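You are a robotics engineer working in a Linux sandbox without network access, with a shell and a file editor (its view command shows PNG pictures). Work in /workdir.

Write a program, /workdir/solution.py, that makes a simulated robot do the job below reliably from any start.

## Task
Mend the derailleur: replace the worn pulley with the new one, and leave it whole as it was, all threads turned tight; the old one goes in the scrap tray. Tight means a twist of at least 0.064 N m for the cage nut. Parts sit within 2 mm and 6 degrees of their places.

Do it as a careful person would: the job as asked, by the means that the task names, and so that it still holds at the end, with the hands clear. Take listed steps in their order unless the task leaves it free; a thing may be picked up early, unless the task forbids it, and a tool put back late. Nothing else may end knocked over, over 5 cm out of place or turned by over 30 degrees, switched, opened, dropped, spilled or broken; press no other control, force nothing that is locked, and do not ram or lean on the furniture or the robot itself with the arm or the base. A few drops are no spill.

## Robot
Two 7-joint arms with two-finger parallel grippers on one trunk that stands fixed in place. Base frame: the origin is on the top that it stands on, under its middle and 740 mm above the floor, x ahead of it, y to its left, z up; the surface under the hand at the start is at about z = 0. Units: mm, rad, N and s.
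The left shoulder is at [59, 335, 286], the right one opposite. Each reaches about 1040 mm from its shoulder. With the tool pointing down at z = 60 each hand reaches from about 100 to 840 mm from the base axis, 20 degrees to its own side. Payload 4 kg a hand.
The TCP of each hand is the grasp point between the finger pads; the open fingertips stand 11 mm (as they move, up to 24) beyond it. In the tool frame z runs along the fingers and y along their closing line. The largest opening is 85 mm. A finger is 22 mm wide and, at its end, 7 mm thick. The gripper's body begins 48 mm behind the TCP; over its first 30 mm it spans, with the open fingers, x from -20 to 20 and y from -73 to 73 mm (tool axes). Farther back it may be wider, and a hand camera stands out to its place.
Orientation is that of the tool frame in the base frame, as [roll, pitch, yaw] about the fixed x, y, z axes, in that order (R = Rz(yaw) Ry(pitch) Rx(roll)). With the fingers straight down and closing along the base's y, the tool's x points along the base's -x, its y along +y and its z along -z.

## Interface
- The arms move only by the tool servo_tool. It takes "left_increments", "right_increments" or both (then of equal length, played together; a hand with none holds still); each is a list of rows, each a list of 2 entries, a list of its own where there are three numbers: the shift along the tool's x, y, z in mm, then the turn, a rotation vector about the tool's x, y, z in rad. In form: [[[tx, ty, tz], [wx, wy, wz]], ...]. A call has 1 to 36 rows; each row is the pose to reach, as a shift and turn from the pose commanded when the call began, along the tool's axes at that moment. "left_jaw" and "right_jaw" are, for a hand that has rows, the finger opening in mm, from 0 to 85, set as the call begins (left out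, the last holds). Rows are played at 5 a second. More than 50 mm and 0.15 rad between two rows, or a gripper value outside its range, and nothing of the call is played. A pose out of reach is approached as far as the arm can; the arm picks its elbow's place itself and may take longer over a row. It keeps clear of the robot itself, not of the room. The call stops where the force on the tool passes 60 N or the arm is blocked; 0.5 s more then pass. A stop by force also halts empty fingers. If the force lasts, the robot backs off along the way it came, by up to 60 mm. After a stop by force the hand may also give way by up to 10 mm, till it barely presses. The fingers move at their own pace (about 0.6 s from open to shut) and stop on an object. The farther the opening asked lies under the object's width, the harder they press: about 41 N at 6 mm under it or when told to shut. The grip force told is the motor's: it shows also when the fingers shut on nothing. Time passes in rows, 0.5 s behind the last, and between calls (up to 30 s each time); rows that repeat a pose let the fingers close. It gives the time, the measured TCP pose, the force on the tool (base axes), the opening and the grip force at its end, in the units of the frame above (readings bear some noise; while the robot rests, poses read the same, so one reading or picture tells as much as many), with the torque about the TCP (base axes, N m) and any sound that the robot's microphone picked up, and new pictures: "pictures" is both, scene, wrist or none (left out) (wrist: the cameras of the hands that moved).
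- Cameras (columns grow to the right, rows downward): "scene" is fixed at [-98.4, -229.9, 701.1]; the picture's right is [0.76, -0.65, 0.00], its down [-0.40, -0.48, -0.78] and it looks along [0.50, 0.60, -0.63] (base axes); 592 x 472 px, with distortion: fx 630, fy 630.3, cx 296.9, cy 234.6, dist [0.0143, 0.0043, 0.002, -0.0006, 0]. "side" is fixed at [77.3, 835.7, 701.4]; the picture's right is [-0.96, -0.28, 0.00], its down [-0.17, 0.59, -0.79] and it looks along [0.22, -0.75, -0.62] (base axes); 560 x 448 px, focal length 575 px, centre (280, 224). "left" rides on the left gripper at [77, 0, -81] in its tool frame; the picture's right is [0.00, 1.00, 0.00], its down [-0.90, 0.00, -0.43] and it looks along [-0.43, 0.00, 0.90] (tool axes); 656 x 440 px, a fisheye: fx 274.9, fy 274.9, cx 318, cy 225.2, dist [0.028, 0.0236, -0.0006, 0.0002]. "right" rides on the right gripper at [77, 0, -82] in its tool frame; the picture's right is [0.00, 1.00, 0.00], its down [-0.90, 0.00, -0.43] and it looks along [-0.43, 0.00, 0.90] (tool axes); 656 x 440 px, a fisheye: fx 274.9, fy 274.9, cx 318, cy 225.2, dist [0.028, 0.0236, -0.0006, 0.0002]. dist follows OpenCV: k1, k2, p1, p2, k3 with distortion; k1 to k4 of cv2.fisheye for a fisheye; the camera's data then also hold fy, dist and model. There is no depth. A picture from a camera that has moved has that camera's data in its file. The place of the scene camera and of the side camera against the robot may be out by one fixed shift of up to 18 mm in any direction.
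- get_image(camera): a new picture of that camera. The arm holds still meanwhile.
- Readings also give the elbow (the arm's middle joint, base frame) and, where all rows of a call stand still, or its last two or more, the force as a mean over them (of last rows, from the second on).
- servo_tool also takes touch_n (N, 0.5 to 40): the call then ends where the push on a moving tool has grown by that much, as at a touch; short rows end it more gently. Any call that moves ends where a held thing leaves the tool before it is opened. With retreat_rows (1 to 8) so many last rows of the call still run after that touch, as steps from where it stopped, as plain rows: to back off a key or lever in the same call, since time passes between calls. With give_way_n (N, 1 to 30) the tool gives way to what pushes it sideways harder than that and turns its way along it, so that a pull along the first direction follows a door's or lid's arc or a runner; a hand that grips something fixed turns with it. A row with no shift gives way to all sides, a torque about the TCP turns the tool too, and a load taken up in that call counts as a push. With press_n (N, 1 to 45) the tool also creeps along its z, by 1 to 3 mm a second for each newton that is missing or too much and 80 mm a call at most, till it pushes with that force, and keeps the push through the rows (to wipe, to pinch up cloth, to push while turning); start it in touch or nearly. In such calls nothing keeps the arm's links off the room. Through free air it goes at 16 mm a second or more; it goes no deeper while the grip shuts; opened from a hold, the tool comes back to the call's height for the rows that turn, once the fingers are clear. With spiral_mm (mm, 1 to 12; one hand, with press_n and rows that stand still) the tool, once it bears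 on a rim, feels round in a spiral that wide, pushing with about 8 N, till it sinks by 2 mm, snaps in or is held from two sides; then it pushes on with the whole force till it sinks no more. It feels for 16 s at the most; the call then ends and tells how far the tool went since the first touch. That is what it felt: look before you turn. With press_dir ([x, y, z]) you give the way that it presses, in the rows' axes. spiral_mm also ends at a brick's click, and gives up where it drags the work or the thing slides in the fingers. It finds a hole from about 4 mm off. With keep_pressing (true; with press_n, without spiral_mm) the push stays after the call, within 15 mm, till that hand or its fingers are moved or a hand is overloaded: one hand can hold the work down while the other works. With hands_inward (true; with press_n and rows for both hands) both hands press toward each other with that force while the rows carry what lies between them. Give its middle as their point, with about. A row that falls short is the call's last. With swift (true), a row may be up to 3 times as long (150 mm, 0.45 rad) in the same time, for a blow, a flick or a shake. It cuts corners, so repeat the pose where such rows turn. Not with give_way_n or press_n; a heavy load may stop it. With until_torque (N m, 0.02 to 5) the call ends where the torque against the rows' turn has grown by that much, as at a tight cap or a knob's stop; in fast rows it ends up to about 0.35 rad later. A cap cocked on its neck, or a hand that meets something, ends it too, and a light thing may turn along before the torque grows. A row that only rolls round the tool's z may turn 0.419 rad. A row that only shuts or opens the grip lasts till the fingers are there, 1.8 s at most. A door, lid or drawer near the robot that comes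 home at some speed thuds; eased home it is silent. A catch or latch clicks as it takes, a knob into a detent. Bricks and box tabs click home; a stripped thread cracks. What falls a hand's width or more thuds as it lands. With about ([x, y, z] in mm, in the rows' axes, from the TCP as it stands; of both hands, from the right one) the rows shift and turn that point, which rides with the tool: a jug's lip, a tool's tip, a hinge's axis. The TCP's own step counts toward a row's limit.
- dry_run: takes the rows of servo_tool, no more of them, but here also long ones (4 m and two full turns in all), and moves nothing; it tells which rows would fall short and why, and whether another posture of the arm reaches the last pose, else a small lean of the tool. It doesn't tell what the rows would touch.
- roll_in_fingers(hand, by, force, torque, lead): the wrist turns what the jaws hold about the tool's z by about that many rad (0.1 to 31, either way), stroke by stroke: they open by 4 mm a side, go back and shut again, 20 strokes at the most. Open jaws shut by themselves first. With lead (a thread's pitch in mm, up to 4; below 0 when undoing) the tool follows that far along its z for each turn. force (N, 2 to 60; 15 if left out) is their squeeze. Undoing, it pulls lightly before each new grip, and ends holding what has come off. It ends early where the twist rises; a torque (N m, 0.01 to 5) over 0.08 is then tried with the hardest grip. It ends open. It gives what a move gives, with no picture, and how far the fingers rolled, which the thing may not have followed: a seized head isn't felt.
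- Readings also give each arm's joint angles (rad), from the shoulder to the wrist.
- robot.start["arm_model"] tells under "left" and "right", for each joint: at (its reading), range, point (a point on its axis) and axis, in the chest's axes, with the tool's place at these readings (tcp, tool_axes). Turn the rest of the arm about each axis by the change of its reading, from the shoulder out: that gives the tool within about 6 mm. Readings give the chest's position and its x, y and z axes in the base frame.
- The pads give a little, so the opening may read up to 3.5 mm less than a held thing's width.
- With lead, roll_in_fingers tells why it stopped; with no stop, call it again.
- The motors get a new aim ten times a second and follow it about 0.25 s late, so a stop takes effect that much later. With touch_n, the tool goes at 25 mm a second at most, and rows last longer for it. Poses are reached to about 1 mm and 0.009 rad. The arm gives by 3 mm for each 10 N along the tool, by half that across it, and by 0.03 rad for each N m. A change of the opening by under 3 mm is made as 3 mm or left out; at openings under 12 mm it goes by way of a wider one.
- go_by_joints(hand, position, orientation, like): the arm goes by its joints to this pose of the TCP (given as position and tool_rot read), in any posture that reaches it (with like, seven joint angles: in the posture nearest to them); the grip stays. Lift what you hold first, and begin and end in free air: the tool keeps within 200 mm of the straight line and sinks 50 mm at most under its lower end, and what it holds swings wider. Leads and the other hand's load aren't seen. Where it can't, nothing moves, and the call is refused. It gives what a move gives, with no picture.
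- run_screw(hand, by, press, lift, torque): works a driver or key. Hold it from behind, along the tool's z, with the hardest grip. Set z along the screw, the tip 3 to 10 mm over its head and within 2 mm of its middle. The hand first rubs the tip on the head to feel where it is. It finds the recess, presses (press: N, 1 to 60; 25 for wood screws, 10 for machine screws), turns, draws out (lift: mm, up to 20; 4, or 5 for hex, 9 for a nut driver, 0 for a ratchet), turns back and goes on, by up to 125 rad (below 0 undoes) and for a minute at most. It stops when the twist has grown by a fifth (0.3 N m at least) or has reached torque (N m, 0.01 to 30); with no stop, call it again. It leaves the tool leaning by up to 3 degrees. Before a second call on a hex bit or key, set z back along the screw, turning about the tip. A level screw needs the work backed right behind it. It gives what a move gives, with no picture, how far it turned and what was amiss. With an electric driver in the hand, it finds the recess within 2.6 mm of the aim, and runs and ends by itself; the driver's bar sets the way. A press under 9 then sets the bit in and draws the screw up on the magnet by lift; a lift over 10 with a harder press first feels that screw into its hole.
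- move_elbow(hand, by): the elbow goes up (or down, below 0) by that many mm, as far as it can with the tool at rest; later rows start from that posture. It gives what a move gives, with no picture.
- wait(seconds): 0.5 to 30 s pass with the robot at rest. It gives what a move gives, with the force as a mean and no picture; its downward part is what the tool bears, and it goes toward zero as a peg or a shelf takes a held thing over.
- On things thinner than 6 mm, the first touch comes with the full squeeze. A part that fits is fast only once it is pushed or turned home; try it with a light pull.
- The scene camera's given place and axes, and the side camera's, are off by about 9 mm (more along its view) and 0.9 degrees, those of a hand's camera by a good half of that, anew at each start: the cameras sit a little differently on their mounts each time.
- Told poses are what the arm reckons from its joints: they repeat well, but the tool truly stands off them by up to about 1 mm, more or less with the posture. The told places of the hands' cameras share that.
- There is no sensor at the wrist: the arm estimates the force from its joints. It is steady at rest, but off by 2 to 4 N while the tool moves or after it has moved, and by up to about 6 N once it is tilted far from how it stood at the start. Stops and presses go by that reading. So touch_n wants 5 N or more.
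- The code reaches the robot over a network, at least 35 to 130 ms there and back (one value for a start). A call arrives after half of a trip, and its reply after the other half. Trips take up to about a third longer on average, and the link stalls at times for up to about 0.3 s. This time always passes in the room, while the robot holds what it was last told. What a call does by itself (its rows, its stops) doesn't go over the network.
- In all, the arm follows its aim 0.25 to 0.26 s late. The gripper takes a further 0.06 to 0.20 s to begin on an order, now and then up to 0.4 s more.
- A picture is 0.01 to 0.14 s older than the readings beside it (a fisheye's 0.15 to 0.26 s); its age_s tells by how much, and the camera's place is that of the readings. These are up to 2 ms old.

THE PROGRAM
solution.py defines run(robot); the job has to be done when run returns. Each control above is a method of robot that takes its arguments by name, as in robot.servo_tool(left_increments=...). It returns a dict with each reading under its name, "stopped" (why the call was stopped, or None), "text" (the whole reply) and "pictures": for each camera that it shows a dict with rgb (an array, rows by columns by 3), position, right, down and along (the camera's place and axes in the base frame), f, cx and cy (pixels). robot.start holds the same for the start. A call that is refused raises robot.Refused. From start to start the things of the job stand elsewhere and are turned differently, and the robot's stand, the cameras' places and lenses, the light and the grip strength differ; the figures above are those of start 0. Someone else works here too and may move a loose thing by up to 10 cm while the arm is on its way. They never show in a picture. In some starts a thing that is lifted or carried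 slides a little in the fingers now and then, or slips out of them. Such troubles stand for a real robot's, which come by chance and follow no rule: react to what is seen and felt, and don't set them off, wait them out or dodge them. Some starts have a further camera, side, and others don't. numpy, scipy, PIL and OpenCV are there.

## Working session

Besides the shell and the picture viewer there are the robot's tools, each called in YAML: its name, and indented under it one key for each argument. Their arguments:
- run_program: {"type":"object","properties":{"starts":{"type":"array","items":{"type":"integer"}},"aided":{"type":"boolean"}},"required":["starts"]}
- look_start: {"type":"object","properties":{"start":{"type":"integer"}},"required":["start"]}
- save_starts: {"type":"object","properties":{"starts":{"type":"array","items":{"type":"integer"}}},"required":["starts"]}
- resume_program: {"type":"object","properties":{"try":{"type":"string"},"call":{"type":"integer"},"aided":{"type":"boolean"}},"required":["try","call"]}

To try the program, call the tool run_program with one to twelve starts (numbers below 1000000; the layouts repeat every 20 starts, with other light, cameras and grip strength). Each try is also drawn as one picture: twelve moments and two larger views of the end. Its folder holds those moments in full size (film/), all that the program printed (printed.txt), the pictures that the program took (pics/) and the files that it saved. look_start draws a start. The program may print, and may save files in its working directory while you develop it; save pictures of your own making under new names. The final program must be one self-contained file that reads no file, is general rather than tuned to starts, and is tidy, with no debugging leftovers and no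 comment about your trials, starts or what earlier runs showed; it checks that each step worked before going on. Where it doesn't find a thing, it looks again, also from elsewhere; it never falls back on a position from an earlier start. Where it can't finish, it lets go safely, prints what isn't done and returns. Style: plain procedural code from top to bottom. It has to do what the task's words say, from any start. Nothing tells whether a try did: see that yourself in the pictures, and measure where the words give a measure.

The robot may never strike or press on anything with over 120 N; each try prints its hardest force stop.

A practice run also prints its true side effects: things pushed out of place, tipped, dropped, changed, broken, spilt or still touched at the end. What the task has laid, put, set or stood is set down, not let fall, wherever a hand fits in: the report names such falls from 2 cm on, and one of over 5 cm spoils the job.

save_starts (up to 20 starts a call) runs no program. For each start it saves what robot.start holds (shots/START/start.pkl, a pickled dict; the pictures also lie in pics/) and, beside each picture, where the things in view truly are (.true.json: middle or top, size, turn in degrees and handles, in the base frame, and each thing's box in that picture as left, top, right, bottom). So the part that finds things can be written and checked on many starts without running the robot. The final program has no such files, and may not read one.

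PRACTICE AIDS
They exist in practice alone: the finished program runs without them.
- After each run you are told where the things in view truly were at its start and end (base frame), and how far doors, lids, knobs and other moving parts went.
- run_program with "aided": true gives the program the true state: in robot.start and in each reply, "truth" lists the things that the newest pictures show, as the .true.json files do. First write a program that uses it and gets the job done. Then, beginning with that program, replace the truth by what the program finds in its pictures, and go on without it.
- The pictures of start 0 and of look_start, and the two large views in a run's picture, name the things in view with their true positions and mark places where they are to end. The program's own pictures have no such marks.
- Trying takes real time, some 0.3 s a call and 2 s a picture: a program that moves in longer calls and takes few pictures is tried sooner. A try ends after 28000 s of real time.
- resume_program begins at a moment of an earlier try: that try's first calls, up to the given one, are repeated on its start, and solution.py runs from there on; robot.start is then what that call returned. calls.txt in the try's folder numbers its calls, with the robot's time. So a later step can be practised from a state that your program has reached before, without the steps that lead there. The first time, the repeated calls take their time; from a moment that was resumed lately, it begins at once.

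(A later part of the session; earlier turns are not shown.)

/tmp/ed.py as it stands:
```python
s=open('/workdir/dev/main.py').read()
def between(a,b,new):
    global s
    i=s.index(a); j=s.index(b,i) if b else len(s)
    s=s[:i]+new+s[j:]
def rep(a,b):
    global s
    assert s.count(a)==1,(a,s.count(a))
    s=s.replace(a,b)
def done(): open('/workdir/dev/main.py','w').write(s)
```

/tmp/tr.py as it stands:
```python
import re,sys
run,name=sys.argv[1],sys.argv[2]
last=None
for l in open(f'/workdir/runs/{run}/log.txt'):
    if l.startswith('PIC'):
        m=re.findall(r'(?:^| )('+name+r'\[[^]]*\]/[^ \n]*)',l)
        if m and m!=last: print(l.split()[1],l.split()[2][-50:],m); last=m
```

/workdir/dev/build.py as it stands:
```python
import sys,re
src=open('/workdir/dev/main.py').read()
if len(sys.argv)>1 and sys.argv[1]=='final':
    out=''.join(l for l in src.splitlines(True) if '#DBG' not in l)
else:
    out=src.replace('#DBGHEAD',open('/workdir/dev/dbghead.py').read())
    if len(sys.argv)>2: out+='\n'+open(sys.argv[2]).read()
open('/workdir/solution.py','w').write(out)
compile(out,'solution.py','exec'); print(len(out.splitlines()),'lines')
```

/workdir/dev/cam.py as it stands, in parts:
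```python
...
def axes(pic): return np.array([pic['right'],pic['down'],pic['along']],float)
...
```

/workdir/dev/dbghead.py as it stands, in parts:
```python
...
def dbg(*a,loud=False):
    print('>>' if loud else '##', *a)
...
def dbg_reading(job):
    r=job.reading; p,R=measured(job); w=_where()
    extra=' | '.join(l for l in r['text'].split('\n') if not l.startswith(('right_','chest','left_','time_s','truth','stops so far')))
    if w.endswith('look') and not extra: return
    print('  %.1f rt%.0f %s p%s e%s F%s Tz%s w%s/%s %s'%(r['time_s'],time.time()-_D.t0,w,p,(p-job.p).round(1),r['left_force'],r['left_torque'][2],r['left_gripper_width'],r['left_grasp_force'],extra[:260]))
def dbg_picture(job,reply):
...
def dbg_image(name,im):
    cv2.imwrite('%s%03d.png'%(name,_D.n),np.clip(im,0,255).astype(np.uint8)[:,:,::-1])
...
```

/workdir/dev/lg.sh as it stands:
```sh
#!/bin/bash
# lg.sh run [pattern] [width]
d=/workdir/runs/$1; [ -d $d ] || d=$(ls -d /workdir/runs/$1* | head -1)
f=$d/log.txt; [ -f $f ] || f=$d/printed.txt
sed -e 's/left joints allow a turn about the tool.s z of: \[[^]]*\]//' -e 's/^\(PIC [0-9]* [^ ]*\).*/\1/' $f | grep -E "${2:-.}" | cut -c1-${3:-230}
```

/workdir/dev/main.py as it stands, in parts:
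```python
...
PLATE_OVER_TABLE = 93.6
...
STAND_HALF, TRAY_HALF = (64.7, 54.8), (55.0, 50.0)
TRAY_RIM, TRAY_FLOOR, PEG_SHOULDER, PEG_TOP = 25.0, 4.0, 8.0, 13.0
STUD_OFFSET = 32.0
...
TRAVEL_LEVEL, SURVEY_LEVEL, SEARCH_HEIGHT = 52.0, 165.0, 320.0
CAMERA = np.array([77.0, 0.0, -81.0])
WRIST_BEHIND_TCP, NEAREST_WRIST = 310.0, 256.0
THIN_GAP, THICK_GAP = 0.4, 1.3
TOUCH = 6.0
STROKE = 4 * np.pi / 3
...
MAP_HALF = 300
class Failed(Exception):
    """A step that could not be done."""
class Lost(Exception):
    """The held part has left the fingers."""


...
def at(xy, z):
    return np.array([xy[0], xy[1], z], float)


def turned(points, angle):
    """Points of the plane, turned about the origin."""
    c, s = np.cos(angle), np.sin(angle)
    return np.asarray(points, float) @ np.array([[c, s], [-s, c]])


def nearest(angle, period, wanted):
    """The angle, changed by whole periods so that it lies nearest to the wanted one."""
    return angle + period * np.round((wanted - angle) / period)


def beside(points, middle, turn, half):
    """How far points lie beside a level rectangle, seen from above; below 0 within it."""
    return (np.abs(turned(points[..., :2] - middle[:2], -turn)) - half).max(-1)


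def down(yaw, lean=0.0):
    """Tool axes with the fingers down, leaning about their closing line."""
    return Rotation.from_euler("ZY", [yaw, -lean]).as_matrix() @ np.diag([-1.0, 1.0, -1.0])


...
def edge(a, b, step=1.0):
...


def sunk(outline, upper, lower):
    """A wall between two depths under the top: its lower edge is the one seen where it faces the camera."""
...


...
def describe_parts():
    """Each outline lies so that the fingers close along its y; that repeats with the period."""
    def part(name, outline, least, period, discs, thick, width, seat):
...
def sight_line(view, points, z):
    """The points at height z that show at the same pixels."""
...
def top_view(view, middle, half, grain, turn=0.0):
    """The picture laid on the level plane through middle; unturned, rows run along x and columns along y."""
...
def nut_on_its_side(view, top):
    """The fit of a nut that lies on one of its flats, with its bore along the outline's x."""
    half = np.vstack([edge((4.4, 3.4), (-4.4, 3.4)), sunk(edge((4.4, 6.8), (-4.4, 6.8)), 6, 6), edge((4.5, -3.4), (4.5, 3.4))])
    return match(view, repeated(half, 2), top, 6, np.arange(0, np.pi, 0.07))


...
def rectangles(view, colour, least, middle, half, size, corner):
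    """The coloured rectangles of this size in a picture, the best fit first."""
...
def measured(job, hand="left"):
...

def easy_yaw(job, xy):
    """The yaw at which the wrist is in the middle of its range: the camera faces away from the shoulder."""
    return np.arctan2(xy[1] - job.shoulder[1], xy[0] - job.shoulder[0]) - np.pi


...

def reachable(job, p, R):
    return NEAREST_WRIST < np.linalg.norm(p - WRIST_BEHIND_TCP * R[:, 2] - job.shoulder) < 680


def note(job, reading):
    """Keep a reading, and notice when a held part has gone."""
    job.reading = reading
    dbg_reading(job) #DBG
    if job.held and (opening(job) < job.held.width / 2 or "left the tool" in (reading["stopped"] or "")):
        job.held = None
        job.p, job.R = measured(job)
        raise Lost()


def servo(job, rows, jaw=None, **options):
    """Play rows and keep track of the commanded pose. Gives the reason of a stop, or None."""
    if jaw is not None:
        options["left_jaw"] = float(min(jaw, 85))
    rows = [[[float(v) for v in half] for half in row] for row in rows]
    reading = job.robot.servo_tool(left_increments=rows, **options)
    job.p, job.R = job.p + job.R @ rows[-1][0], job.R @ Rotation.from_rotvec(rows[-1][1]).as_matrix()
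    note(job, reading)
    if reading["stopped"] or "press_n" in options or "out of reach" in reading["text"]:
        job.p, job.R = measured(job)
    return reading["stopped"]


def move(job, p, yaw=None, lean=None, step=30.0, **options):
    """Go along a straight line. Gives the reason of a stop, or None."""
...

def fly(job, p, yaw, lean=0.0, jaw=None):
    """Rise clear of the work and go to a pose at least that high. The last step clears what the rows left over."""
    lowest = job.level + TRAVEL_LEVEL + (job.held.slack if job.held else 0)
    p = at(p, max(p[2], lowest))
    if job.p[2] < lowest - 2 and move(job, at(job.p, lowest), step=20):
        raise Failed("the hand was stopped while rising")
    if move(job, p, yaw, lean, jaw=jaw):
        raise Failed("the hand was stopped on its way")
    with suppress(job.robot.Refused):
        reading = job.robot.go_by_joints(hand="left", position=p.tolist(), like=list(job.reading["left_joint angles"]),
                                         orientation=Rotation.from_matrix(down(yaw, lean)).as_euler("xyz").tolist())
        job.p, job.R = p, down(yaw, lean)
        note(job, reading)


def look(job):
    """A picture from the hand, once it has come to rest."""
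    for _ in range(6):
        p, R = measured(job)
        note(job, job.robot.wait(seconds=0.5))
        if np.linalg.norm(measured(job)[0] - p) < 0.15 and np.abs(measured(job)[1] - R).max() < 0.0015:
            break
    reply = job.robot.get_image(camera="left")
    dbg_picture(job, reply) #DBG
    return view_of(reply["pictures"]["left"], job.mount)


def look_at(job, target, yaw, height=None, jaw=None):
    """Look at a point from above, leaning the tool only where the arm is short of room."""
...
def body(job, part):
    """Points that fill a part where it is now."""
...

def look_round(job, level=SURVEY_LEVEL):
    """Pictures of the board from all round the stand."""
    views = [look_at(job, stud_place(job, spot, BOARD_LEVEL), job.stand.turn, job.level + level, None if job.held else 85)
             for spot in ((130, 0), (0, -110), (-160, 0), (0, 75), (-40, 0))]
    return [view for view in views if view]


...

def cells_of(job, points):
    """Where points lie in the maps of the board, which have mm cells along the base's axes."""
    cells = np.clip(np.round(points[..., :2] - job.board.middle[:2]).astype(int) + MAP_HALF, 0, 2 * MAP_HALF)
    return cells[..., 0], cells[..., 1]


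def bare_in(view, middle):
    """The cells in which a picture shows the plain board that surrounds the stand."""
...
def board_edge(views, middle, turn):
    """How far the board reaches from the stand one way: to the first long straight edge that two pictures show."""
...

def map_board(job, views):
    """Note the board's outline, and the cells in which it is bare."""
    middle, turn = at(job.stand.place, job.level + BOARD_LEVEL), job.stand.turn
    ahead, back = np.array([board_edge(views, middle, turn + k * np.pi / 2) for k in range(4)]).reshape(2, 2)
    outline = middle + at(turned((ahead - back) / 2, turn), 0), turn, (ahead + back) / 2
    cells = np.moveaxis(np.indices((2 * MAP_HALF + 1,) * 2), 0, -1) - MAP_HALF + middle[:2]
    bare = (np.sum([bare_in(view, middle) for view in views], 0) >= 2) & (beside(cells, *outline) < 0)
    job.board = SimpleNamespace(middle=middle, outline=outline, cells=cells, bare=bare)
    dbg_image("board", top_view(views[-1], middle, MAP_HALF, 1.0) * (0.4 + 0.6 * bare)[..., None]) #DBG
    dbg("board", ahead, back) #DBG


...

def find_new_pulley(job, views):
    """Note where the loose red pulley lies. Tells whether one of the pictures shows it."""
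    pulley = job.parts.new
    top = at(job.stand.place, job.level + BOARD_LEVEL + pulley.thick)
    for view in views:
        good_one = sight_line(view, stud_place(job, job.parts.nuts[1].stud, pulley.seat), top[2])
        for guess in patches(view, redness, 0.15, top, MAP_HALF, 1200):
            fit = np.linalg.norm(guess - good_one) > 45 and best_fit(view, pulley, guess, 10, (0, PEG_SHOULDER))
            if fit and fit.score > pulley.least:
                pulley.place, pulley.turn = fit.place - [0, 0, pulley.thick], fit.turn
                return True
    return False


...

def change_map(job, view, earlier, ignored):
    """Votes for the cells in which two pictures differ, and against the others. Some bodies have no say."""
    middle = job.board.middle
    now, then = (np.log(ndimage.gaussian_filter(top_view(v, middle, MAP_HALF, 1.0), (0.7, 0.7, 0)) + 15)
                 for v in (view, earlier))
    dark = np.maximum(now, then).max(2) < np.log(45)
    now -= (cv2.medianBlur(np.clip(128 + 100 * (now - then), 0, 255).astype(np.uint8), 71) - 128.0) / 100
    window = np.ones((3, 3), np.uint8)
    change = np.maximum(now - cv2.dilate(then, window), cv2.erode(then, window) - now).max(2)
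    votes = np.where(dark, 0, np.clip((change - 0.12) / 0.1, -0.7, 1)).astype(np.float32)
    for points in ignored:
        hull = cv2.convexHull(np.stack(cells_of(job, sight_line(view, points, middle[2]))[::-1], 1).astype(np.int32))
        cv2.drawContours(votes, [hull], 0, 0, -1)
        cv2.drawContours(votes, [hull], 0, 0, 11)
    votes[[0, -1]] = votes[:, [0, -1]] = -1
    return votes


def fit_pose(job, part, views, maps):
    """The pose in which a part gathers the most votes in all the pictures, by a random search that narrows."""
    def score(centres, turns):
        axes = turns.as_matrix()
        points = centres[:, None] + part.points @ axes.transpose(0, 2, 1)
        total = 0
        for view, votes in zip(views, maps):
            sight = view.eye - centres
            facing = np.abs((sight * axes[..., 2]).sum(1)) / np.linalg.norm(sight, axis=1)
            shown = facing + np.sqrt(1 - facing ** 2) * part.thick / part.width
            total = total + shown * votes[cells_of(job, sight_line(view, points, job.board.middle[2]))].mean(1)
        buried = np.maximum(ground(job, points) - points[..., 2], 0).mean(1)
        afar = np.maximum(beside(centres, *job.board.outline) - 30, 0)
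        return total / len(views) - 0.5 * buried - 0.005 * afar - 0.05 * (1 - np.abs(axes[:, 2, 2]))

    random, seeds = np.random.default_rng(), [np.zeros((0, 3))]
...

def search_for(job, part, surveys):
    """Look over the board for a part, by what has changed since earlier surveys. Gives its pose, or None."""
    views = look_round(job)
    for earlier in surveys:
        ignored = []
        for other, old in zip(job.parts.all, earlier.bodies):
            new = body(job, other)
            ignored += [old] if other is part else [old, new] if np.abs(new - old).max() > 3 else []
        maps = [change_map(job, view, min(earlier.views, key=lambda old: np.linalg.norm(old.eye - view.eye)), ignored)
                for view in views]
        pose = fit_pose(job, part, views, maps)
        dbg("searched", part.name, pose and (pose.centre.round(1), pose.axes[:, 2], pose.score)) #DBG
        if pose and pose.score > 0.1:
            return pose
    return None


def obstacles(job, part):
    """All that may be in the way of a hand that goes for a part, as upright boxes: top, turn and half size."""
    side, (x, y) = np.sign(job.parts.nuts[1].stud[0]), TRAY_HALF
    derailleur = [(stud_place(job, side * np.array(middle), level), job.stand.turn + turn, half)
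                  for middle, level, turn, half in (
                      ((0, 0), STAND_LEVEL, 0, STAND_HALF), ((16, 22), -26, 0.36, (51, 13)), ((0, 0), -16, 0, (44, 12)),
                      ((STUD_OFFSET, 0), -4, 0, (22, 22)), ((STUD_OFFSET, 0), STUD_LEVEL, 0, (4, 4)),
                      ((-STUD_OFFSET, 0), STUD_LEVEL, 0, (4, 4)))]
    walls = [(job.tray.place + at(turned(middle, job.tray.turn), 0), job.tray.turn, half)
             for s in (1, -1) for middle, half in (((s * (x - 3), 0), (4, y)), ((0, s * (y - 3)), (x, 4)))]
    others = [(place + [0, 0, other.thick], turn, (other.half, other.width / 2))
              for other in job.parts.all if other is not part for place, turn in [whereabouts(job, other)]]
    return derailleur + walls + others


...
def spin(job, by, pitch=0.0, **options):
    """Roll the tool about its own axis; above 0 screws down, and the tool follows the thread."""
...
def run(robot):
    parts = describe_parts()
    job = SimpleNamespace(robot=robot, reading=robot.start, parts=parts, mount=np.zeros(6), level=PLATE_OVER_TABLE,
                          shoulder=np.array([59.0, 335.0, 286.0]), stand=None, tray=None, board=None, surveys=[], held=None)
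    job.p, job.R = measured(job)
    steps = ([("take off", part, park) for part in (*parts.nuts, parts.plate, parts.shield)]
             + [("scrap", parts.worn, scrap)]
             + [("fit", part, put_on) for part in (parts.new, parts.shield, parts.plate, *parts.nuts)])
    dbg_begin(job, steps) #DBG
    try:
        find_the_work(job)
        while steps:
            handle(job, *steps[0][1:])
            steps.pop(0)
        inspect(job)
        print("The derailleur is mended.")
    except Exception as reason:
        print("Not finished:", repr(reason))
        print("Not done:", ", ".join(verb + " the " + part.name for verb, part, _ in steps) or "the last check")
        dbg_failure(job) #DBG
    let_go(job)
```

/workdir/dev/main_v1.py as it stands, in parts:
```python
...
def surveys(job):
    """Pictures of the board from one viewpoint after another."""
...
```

```bash
cd /workdir; cp dev/main.py dev/main_v4.py; cat > /tmp/e1.py <<'E'
exec(open('/tmp/ed.py').read())
rep('''    """The held part has left the fingers."""''','''    """A part is not where it should be."""''')
rep('''    half = np.vstack([edge((4.4, 3.4), (-4.4, 3.4)), sunk(edge((4.4, 6.8), (-4.4, 6.8)), 6, 6), edge((4.5, -3.4), (4.5, 3.4))])
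''','''    half = np.vstack([edge((4.4, 3.4), (-4.4, 3.4)), edge((4.5, -3.4), (4.5, 3.4)),
                      sunk(edge((4.4, 6.8), (-4.4, 6.8)), 6, 6)])
''')
rep('''def reachable(job, p, R):
    return NEAREST_WRIST < np.linalg.norm(p - WRIST_BEHIND_TCP * R[:, 2] - job.shoulder) < 680
''','''def wrist_from_shoulder(p, R):
    return p - WRIST_BEHIND_TCP * R[:, 2] - SHOULDER


def reachable(p, R):
    return NEAREST_WRIST < np.linalg.norm(wrist_from_shoulder(p, R)) < FARTHEST_WRIST
''')
s=s.replace('reachable(job, p, R)','reachable(p, R)')
rep('''WRIST_BEHIND_TCP, NEAREST_WRIST = 310.0, 256.0
''','''WRIST_BEHIND_TCP, NEAREST_WRIST, FARTHEST_WRIST = 310.0, 256.0, 680.0
''')
rep('''CAMERA = np.array([77.0, 0.0, -81.0])
''','''SHOULDER, CAMERA = np.array([59.0, 335.0, 286.0]), np.array([77.0, 0.0, -81.0])
''')
s=s.replace('easy_yaw(job, ','easy_yaw(').replace('job.shoulder','SHOULDER')
rep('''                          shoulder=np.array([59.0, 335.0, 286.0]), stand=None''','''                          stand=None''')
rep('''        raise Lost()
''','''        raise Lost("slipped out of the fingers")
''')
rep('''    if reading["stopped"] or "press_n" in options or "out of reach" in reading["text"]:
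        job.p, job.R = measured(job)
    return reading["stopped"]
''','''    stopped = reading["stopped"] or ("out of reach" if "out of reach" in reading["text"] else None)
    if stopped or "press_n" in options:
        job.p, job.R = measured(job)
    return stopped
''')
between('def fly(','def look(job)','''def fly(job, p, yaw, lean=0.0, jaw=None):
    """Rise clear of the work and go to a pose at least that high."""
    lowest = job.level + TRAVEL_LEVEL + (job.held.slack if job.held else 0)
    p, R = at(p, max(p[2], lowest)), down(yaw, lean)
    if job.p[2] < lowest - 2 and move(job, at(job.p, lowest), step=20):
        raise Failed("the hand was stopped while rising")
    if move(job, p, yaw, lean, jaw=jaw) not in (None, "out of reach"):
        raise Failed("the hand was stopped on its way")

    # A last step by joints clears what the rows left over, and brings the elbow back over the line to the wrist.
    wrist, posture = wrist_from_shoulder(p, R), list(job.reading["left_joint angles"])
    posture[0], posture[2] = float(-np.arctan2(wrist[1], wrist[0])), 0.0
    with suppress(job.robot.Refused):
        reading = job.robot.go_by_joints(hand="left", position=p.tolist(), like=posture,
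                                         orientation=Rotation.from_matrix(R).as_euler("xyz").tolist())
        job.p, job.R = p, R
        note(job, reading)
    if np.linalg.norm(measured(job)[0] - p) > 8:
        job.p, job.R = measured(job)
        raise Failed("the hand did not reach its place")


''')
done()
E
python3 /tmp/e1.py; python3 dev/names.py; sed -i "s/w%s\/%s %s'%(r\['time_s'\]/w%s\/%s J%s %s'%(r['time_s']/; s/r\['left_grasp_force'\],extra/r['left_grasp_force'],np.round(r['left_joint angles'],2).tolist() if w.endswith('fly') else '',extra/" dev/dbghead.py; grep -n "time_s'\]," dev/dbghead.py | cut -c1-330
cat > dev/exp_post.py <<'E'
def run(robot):
    parts = describe_parts()
    job = SimpleNamespace(robot=robot, reading=robot.start, parts=parts, mount=np.zeros(6), level=PLATE_OVER_TABLE,stand=None, tray=None, board=None, surveys=[], held=None)
    job.p, job.R = measured(job)
    def go(p,yaw,lean=0):
        fly(job,np.array(p,float),yaw,lean); _print(p,job.reading['time_s'],(measured(job)[0]-p).round(1),job.reading['left_joint angles'])
    for k in range(2):
        for p in ((315,150,259),(205,279,259),(314,440,259),(390,280,259),(314,320,259)): go(p,-np.pi/2)
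    go((315,332,160),-np.pi-2.09)
    for k in range(3): spin(job,-STROKE); spin(job,STROKE)
    spin(job,-STROKE); _print(job.reading['left_joint angles'])
    go((315,390,160),-np.pi/2); go((315,250,160),-np.pi/2); go((210,280,160),-3.4,0.35); go((315,250,160),-np.pi/2,0.35); go((315,250,160),-np.pi/2,-0.5)
E
python3 dev/build.py dbg dev/exp_post.py
```

```text
unused local rectangle x
unused local rectangle y
unused local blueness g
unused local misfit tops
unused local obstacles side
unused local obstacles x
unused local obstacles y
unused local rises cells
unused globals ['run']
long lines [33, 35, 39, 40, 41, 275, 295, 1297, 1319]
21:    print('  %.1f rt%.0f %s p%s e%s F%s Tz%s w%s/%s J%s %s'%(r['time_s'],time.time()-_D.t0,w,p,(p-job.p).round(1),r['left_force'],r['left_torque'][2],r['left_gripper_width'],r['left_grasp_force'],np.round(r['left_joint angles'],2).tolist() if w.endswith('fly') else '',extra[:260]))
1318 lines
```

run_program:
  starts: [0]
  aided: true

```text
start 0: the program ran to its end; ended at 93 s after 40 calls; force stops 0; side effects: none; picture: runs/020_start0/film.png
truly, at the start (base frame, mm): dust shield middle [315.0, 332.0, 88.0], turned -90.0 degrees; pulley middle [205.0, 180.0, 21.0], turned -90.0 degrees; dust shield middle [315.0, 268.0, 88.0], turned -90.0 degrees; pulley middle [315.0, 268.0, 82.0], turned -90.0 degrees; outer cage plate middle [315.0, 300.0, 92.0], turned -90.0 degrees; cage nut middle [315.0, 332.0, 98.0], turned -90.0 degrees; cage nut middle [315.0, 268.0, 98.0], turned -90.0 degrees; worn pulley middle [315.0, 332.0, 82.0], turned -90.0 degrees; scrap tray top [325.0, 142.0, 13.0], turned -90.0 degrees; pedal cage frame middle [385.0, -5.0, 65.0], turned -90.0 degrees; tread block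 middle [390.0, -102.0, 53.0], turned -90.0 degrees; tread block middle [310.0, -102.0, 53.0], turned -90.0 degrees; outer end plate middle [315.0, -5.0, 20.0], turned -90.0 degrees; derailleur leaflet middle [560.0, 312.0, 133.0], turned -90.0 degrees; chrome barrel middle [245.0, -102.0, 52.0], turned -90.0 degrees; black dust cap middle [248.0, -5.0, 22.0], turned -90.0 degrees
truly, at the end (base frame, mm): dust shield middle [315.0, 332.0, 88.0], turned -90.0 degrees; pulley middle [205.0, 180.0, 21.0], turned -90.0 degrees; dust shield middle [315.0, 268.0, 88.0], turned -90.0 degrees; pulley middle [315.0, 268.0, 82.0], turned -90.0 degrees; outer cage plate middle [315.0, 300.0, 92.0], turned -90.0 degrees; cage nut middle [315.0, 332.0, 98.0], turned -90.0 degrees; cage nut middle [315.0, 268.0, 98.0], turned -90.0 degrees; worn pulley middle [315.0, 332.0, 82.0], turned -90.0 degrees; scrap tray top [325.0, 142.0, 13.0], turned -90.0 degrees; derailleur stand middle [315.0, 296.0, 56.0], turned -90.0 degrees; derailleur board middle [300.0, 300.0, 11.0], turned -90.0 degrees; scrap tray middle [325.0, 142.0, 22.0], turned -90.0 degrees; derailleur leaflet middle [560.0, 312.0, 133.0], turned -90.0 degrees; pedal cage frame middle [385.0, -5.0, 65.0], turned -90.0 degrees; outer end plate middle [315.0, -5.0, 20.0], turned -90.0 degrees; brass block nut middle [190.0, 25.0, 21.0], turned -90.0 degrees
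(315, 150, 259) 4.4 [-0.3 -0.4 -0.2] [0.593, 0.07, -0.017, 1.953, -0.002, 1.117, -2.178]
(205, 279, 259) 7.5 [-0.3 -0.2 -0.1] [0.367, -0.339, 0.028, 2.281, 0.007, 1.197, -1.913]
(314, 440, 259) 13.1 [-0.2 -0.5  0.4] [-0.147, -0.026, 0.262, 2.051, 0.007, 1.112, -1.166]
(390, 280, 259) 15.6 [ 0.4 -0.1  0.1] [0.143, 0.12, -0.002, 1.894, -0.002, 1.127, -1.714]
(314, 320, 259) 17.6 [-0.2  0.1 -0.4] [0.079, -0.068, 0.044, 2.093, 0.0, 1.119, -1.606]
(315, 150, 259) 21.0 [0.2 0.1 0. ] [0.489, 0.073, -0.129, 1.95, 0.009, 1.121, -2.192]
(205, 279, 259) 23.5 [0.3 0.1 0.3] [0.363, -0.337, 0.026, 2.281, 0.007, 1.199, -1.911]
(314, 440, 259) 29.2 [0.  0.2 0.3] [-0.105, -0.026, 0.302, 2.049, 0.01, 1.112, -1.169]
(390, 280, 259) 33.2 [ 0.4 -0.5 -0.1] [0.182, 0.12, 0.038, 1.895, -0.007, 1.129, -1.71]
(314, 320, 259) 35.2 [-0.1 -0.1 -0.5] [0.119, -0.068, 0.08, 2.093, 0.005, 1.121, -1.611]
(315, 332, 160) 43.0 [-0.2 -0.4  0.2] [0.031, 0.106, 0.047, 2.307, -0.007, 0.728, 2.11]
[1.208, 0.541, 1.705, 2.332, -0.648, 0.995, -1.194]
(315, 390, 160) 75.1 [ 0.1 -0.4 -0.4] [0.22, 0.12, 0.51, 2.304, -0.093, 0.731, -1.215]
(315, 250, 160) 78.8 [0.5 0.9 0.4] [0.391, 0.131, 0.105, 2.276, -0.019, 0.733, -1.84]
(210, 280, 160) 84.1 [0.1 0.  0.1] [0.269, 0.175, -0.026, 2.313, -0.009, 1.004, -0.03]
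(315, 250, 160) 89.1 [-0.3 -0.2 -0.3] [-0.049, 0.159, 0.063, 2.335, -0.527, 0.764, -1.052]
(315, 250, 160) 92.5 [-0.5 -0.1  0. ] [0.789, 0.358, 0.077, 2.122, 0.405, 1.038, -2.559]
```

```bash
cd /workdir; cat > /tmp/e2.py <<'E'
exec(open('/tmp/ed.py').read())
between('def look_round(','def cells_of(','''def tray_walls(tray):
    """The eight corners of each wall of the tray."""
    corners = turned(np.array([(1, 1), (-1, 1), (-1, -1), (1, -1), (1, 1)]) * TRAY_HALF, tray.turn)
    return np.array([[tray.place + at(share * corner, -depth) for corner in corners[k:k + 2]
                      for share, depth in product((0.9, 1), (0, TRAY_RIM))] for k in range(4)])


def look_round(job, level=SURVEY_LEVEL):
    """Pictures of the whole board, always from the same places."""
    views = [look_at(job, job.board.middle + at(turned(spot, job.board.turn), 0), job.board.turn, job.level + level,
                     None if job.held else 85) for spot in ((130, 0), (0, -110), (-160, 0), (0, 75), (-40, 0))]
    return [view for view in views if view]


def keep_survey(job, views):
    """Keep pictures of the board, with a map and the places of the things on it, to tell later what has changed."""
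    board = job.board
    board.bare = (np.sum([bare_in(view, board.middle) for view in views], 0) >= 2) & (beside(board.cells, *board.outline) < 0)
    dbg_image("board", top_view(views[-1], board.middle, MAP_HALF, 1.0) * (0.4 + 0.6 * board.bare)[..., None]) #DBG
    find_tray(job, views)
    job.surveys.append(SimpleNamespace(views=views, bare=board.bare.copy(), walls=tray_walls(job.tray),
                                       bodies=[body(job, part) for part in job.parts.all]))


''')
between('def map_board(','def find_new_pulley(','''def board_outline(views, middle, turn):
    """The board's middle, turn and half size."""
    ahead, back = np.array([board_edge(views, middle, turn + k * np.pi / 2) for k in range(4)]).reshape(2, 2)
    dbg("board", ahead, back) #DBG
    return middle + at(turned((ahead - back) / 2, turn), 0), turn, (ahead + back) / 2


def find_tray(job, views):
    """Note where the tray stands. Tells whether one of the pictures shows it."""
    for view in views:
        trays = rectangles(view, blueness, 0.12, job.board.middle + [0, 0, TRAY_RIM], 340, TRAY_HALF, 12)
        if trays and trays[0].score > 0.75:
            trays[0].turn = nearest(trays[0].turn, np.pi, job.tray.turn if job.tray else 0)
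            job.tray = trays[0]
            return True
    return False


''')
between('def change_map(','def fit_pose(','''def hidden_by(job, view, bodies):
    """The cells in front of which these bodies show in a picture, with a margin."""
    hidden = np.zeros(job.board.bare.shape, np.uint8)
    for points in bodies:
        cells = np.stack(cells_of(job, sight_line(view, points, job.board.middle[2]))[::-1], 1)
        for thickness in (-1, 11):
            cv2.drawContours(hidden, [cv2.convexHull(cells.astype(np.int32))], 0, 1, thickness)
    return hidden > 0


def change_map(job, part, view, survey):
    """Votes for the cells that have changed since a survey, and against the others. Known changes have no say."""
    earlier = min(survey.views, key=lambda old: np.linalg.norm(old.eye - view.eye))
    now, then = (np.log(ndimage.gaussian_filter(top_view(v, job.board.middle, MAP_HALF, 1.0), (0.7, 0.7, 0)) + 15)
                 for v in (view, earlier))
    dark = np.maximum(now, then).max(2) < np.log(45)
    now -= (cv2.medianBlur(np.clip(128 + 100 * (now - then), 0, 255).astype(np.uint8), 71) - 128.0) / 100
    window = np.ones((3, 3), np.uint8)
    change = np.maximum(now - cv2.dilate(then, window), cv2.erode(then, window) - now).max(2)

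    known = [np.vstack(pair) for pair in zip(survey.walls, tray_walls(job.tray)) if np.ptp(pair, axis=0).max() > 2]
    for other, old in zip(job.parts.all, survey.bodies):
        if other is part:
            former_place = hidden_by(job, view, [old])
        elif np.abs(body(job, other) - old).max() > 3:
            known += [old, body(job, other)]
    votes = np.where(dark | hidden_by(job, view, known), 0, np.clip((change - 0.12) / 0.1, -0.7, 1))
    votes = np.where(former_place, 0 if survey is job.surveys[0] else change_map(job, part, view, job.surveys[0]), votes)
    votes[[0, -1]] = votes[:, [0, -1]] = -1
    return votes.astype(np.float32)


''')
rep('def fit_pose(job, part, views, maps):','def fit_pose(job, part, views, maps, misses):')
rep('''        return total / len(views) - 0.5 * buried - 0.005 * afar - 0.05 * (1 - np.abs(axes[:, 2, 2]))
''','''        missed = sum(np.linalg.norm(centres - miss, axis=1) < 12 for miss in misses)
        return total / len(views) - 0.5 * buried - 0.005 * afar - 0.05 * (1 - np.abs(axes[:, 2, 2])) - 0.2 * missed
''')
between('def search_for(','def obstacles(','''def search_for(job, part, misses):
    """Look over the board for a part, by what has changed lately or else since the start. Gives its pose, or None.

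    Places where the fingers have missed it count for less.
    """
    views, best, least = look_round(job), None, 0.1
    find_tray(job, views)
    for survey, doubt in ((job.surveys[-1], 0.0), (job.surveys[0], 0.3)):
        pose = fit_pose(job, part, views, [change_map(job, part, view, survey) for view in views], misses)
        dbg("searched", part.name, pose and (pose.centre.round(1), pose.axes[:, 2], pose.score)) #DBG
        if pose and pose.score - doubt > least:
            best, least = pose, pose.score - doubt
        if least > 0.4:
            break
    return best


''')
done()
E
python3 /tmp/e2.py; grep -n "job.stand.place, job.level + BOARD_LEVEL\|BOARD_LEVEL" dev/main.py
```

```text
19:STAND_LEVEL, BOARD_LEVEL, STUD_LEVEL = -64.6, -84.1, 9.0
636:    top = at(job.stand.place, job.level + BOARD_LEVEL + pulley.thick)
651:    return job.level + np.where(on_stand, STAND_LEVEL, np.where(on_board, BOARD_LEVEL, -PLATE_OVER_TABLE))
1197:        place = at(tray.place, job.level + BOARD_LEVEL + TRAY_FLOOR)
```

```bash
cd /workdir; dev/lg.sh 019_start65 '.' 190 | sed 's#handle/handle/##; s#/<genexpr>/match##' | sed -n '/ck_put_on_dust/,/ck_put_on_cage/p' | sed -n '/slipped/,$p' | grep -v "look_round\|fly\|^PIC" | head -48;  dev/lg.sh 019_start65 'calibrated' 140; python3 /tmp/tr.py 019_start65 dust_shield | cut -c1-200 | tail -12
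```

```text
The dust shield slipped out of the fingers.
## attempt 0 dust shield take False
  1030.2 rt1373 set_jaw p[366.1  -2.2 145.4] e[0. 0. 0.] F[-0.7, 1.0, 0.7] Tz0.05 w28.7/0.0 
## searched dust shield (array([290.3, 116.8,  13.3]), array([ 0.153, -0.078,  0.985]), np.float64(0.5046069957896855))
   fit 96 1 fish_out/look_closer/best_fit [288.24 117.98  15.06] -1.664 score 0.88
## grip choice (array([288.244, 117.977,  33.55 ]), np.float64(-3.13), np.float64(0.0), 40.0) 2.385138726527152
  1064.1 rt1396 fish_out/feel/move p[288.2 118.1  87.7] e[-0.   0.1 -0.1] F[0.5, -0.6, 1.3] Tz0.1 w40.0/0.1 
  1067.5 rt1397 fish_out/feel/move p[288.3 118.   34. ] e[0.1 0.  0.5] F[0.2, -0.5, 0.7] Tz0.01 w40.0/0.0 
  1068.5 rt1400 fish_out/grip/set_jaw p[288.7 118.1  36.2] e[0.5 0.1 2.7] F[-0.6, -1.1, 6.9] Tz0.08 w0.0/18.1 
  1070.1 rt1405 fish_out/grip/set_jaw p[288.6 118.2  36.2] e[0.4 0.2 2.7] F[-0.6, -1.0, 1.0] Tz0.07 w28.7/0.0 
## attempt 1 dust shield fish False
  1070.9 rt1405 set_jaw p[288.7 118.2  36.3] e[0.5 0.2 2.8] F[-0.6, -1.0, 1.0] Tz0.06 w28.7/0.0 
## searched dust shield (array([291.7, 123.7,  11.8]), array([0.041, 0.018, 0.999]), np.float64(0.3954434109328651))
   fit 102 1 fish_out/look_closer/best_fit [289.9  125.38  13.62] -1.435 score 0.88
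## grip choice (array([289.901, 125.383,  33.55 ]), np.float64(-6.27), np.float64(0.0), 31.0) 4.537567181099945
  1121.7 rt1436 fish_out/feel/move p[289.5 125.6  87.6] e[-0.4  0.2 -0.2] F[0.0, -0.9, 1.6] Tz0.11 w31.6/0.0 
  1125.1 rt1439 fish_out/feel/move p[290.2 125.2  33.5] e[ 0.3 -0.2 -0. ] F[-0.5, 0.4, 1.4] Tz0.16 w31.6/0.0 
  1126.3 rt1440 fish_out/grip/set_jaw p[290.1 125.2  33.5] e[ 0.2 -0.2 -0. ] F[-0.5, 0.5, 1.3] Tz0.16 w0.0/22.3 
  1127.5 rt1441 fish_out/grip/set_jaw p[290.1 125.2  33.5] e[ 0.2 -0.2 -0. ] F[-0.5, 0.6, 1.3] Tz0.17 w28.7/0.0 
## attempt 2 dust shield fish False
  1128.3 rt1441 set_jaw p[290.1 125.2  33.5] e[ 0.2 -0.2 -0. ] F[-0.5, 0.5, 1.4] Tz0.16 w28.7/0.1 
## searched dust shield (array([264.6, 182.2,  11.8]), array([0.063, 0.   , 0.998]), np.float64(0.6444884741322019))
   fit 108 1 fish_out/look_closer/best_fit [263.27 182.92  13.61] 2.891 score 0.91
## grip choice (array([263.267, 182.917,  33.55 ]), np.float64(-2.61), np.float64(0.0), 40.0) 0.9481427528422963
  1169.4 rt1467 fish_out/feel/move p[263.2 182.9  90.2] e[-0.1 -0.  -0.5] F[0.1, -0.5, 1.4] Tz0.09 w39.7/0.0 
  1172.8 rt1469 fish_out/feel/move p[263.1 182.8  35.2] e[-0.2 -0.1 -0.3] F[0.1, -0.9, 0.7] Tz0.12 w39.7/0.0 
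  1174.2 rt1473 fish_out/grip/set_jaw p[263.4 182.7  36.2] e[ 0.1 -0.2  0.7] F[0.4, 1.0, 2.7] Tz0.16 w0.0/17.7 
  1175.4 rt1476 fish_out/grip/set_jaw p[263.3 182.7  36.1] e[ 0.  -0.2  0.6] F[-1.0, -0.7, 0.6] Tz0.17 w28.7/0.0 
## attempt 3 dust shield fish False
  1176.2 rt1476 set_jaw p[263.4 182.7  36.2] e[ 0.1 -0.2  0.7] F[-1.0, -0.8, 0.6] Tz0.16 w28.7/0.0 
## searched dust shield (array([266.3, 179.2,  11.9]), array([ 0.094, -0.023,  0.995]), np.float64(0.6374033513362348))
   fit 114 1 fish_out/look_closer/best_fit [265.04 179.75  13.67] 3.668 score 0.93
## grip choice (array([266.965, 180.281,  33.55 ]), np.float64(-6.01), np.float64(0.0), 40.0) 3.4155410337121364
  1218.8 rt1501 fish_out/feel/move p[267.  180.1  87.6] e[ 0.  -0.2 -0.2] F[0.6, 0.0, 1.6] Tz-0.07 w39.7/0.1 
  1222.2 rt1502 fish_out/feel/move p[267.2 180.4  33.3] e[ 0.2  0.1 -0.2] F[-0.5, 0.7, 1.1] Tz-0.08 w39.7/0.0 
  1223.4 rt1505 fish_out/grip/set_jaw p[267.1 180.4  33.5] e[ 0.1  0.1 -0. ] F[-0.5, 0.8, 1.3] Tz-0.07 w23.5/27.6 
## gripped dust shield [ 2.07 -0.08 23.34] 23.5
  1227.0 rt1510 fish_out/feel/move p[266.6 180.3  91.4] e[-0.4  0.  -0.2] F[-0.1, 0.4, -0.1] Tz-0.15 w23.5/27.5 
  1230.5 rt1513 fish_out/feel/move p[266.9 180.9 146.2] e[-0.1  0.6  0.3] F[0.8, 0.1, -0.9] Tz0.04 w23.5/28.7 
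  1242.2 rt1525 fish_out/park/move p[275.6 132.   80.6] e[-0.4 -0.1 -0.3] F[-0.1, 0.4, 0.5] Tz0.26 w23.5/27.8 
  1245.0 rt1528 fish_out/park/land/feel/move p[275.9 132.3  37.2] e[-0.1  0.2  0.1] F[0.3, 0.4, 1.2] Tz0.07 w23.5/27.4 
  1247.2 rt1532 fish_out/park/land/feel/move p[276.1 132.4  33.5] e[ 0.1  0.3 10.4] F[-0.2, 1.2, 1.1] Tz0.03 w23.5/27.5  | stopped in row 8 (left hand): the force on the tool c
## park dust shield [276.026 134.192   9.764] 0.3915718005864903
  1248.6 rt1535 fish_out/park/release/set_jaw p[276.1 132.4  33.4] e[ 0.   0.  -0.1] F[-0.3, 0.9, 0.5] Tz0.03 w29.6/0.1 
  1250.0 rt1535 fish_out/park/release/feel/move p[276.2 131.6  45.7] e[ 0.1 -0.8  0.2] F[-0.3, 1.1, 0.5] Tz-0.03 w29.6/0.0 
## attempt 4 dust shield fish True
## grip choice (array([276.122, 134.515,  33.55 ]), np.float64(-1.56), np.float64(0.0), 28.5) 2.220446049250313e-16
   fit 115 1 pick_up/best_fit [276.94 135.07  13.36] -1.974 score 0.92
## calibrated 93.6 [  1.426  -3.018   3.408   0.008  -0.007  -0.001 365.342  82.527 365.432  18.13 ] [ 0.  -0.1  0.2  0.2 -0.  -0.1  0.   0.
## calibrated 93.86364791498325 [  1.428  -2.904   3.171   0.008  -0.007  -0.001 365.341  82.526 365.431  18.13 ] [ 0.  -0.1  0.2  0.2 -0.  
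84 handle/handle/look_round/look_at/look ['dust_shield[277, 134, 11]/55.0/0', 'dust_shield[366, 17, 88]/-90.0/0']
91 ndle/search_for/search_for/look_round/look_at/look ['dust_shield[288, 118, 11]/71.0/0', 'dust_shield[366, 17, 88]/-90.0/0']
97 ndle/search_for/search_for/look_round/look_at/look ['dust_shield[289, 125, 11]/74.0/0', 'dust_shield[366, 17, 88]/-90.0/0']
103 ndle/search_for/search_for/look_round/look_at/look ['dust_shield[263, 183, 11]/78.0/0', 'dust_shield[366, 17, 88]/-90.0/0']
109 ndle/search_for/search_for/look_round/look_at/look ['dust_shield[264, 179, 11]/78.0/0', 'dust_shield[366, 17, 88]/-90.0/0']
115 handle/handle/pick_up/look_at/look ['dust_shield[276, 135, 11]/-27.0/0', 'dust_shield[366, 17, 88]/-90.0/0']
117 handle/handle/put_on/sight_stand/look_at/look ['dust_shield[366, -2, 123]/-33.0/0', 'dust_shield[366, 17, 88]/-90.0/0']
118 handle/handle/look_round/look_at/look ['dust_shield[366, 81, 88]/-33.0/0', 'dust_shield[366, 17, 88]/-90.0/0']
134 handle/handle/look_round/look_at/look ['dust_shield[366, 82, 88]/-33.0/0', 'dust_shield[366, 18, 88]/-90.0/0']
140 handle/handle/pick_up/look ['dust_shield[366, 82, 88]/-33.0/0', 'dust_shield[366, 18, 77]/-90.0/0', 'dust_shield[366, 18, 88]/-90.0/0']
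141 ndle/search_for/search_for/look_round/look_at/look ['dust_shield[366, 82, 88]/-33.0/0', 'dust_shield[366, 18, 88]/-90.0/0']
150 inspect/sight_stand/look_at/look ['dust_shield[366, 81, 88]/-33.0/0', 'dust_shield[366, 18, 88]/-90.0/0']
```

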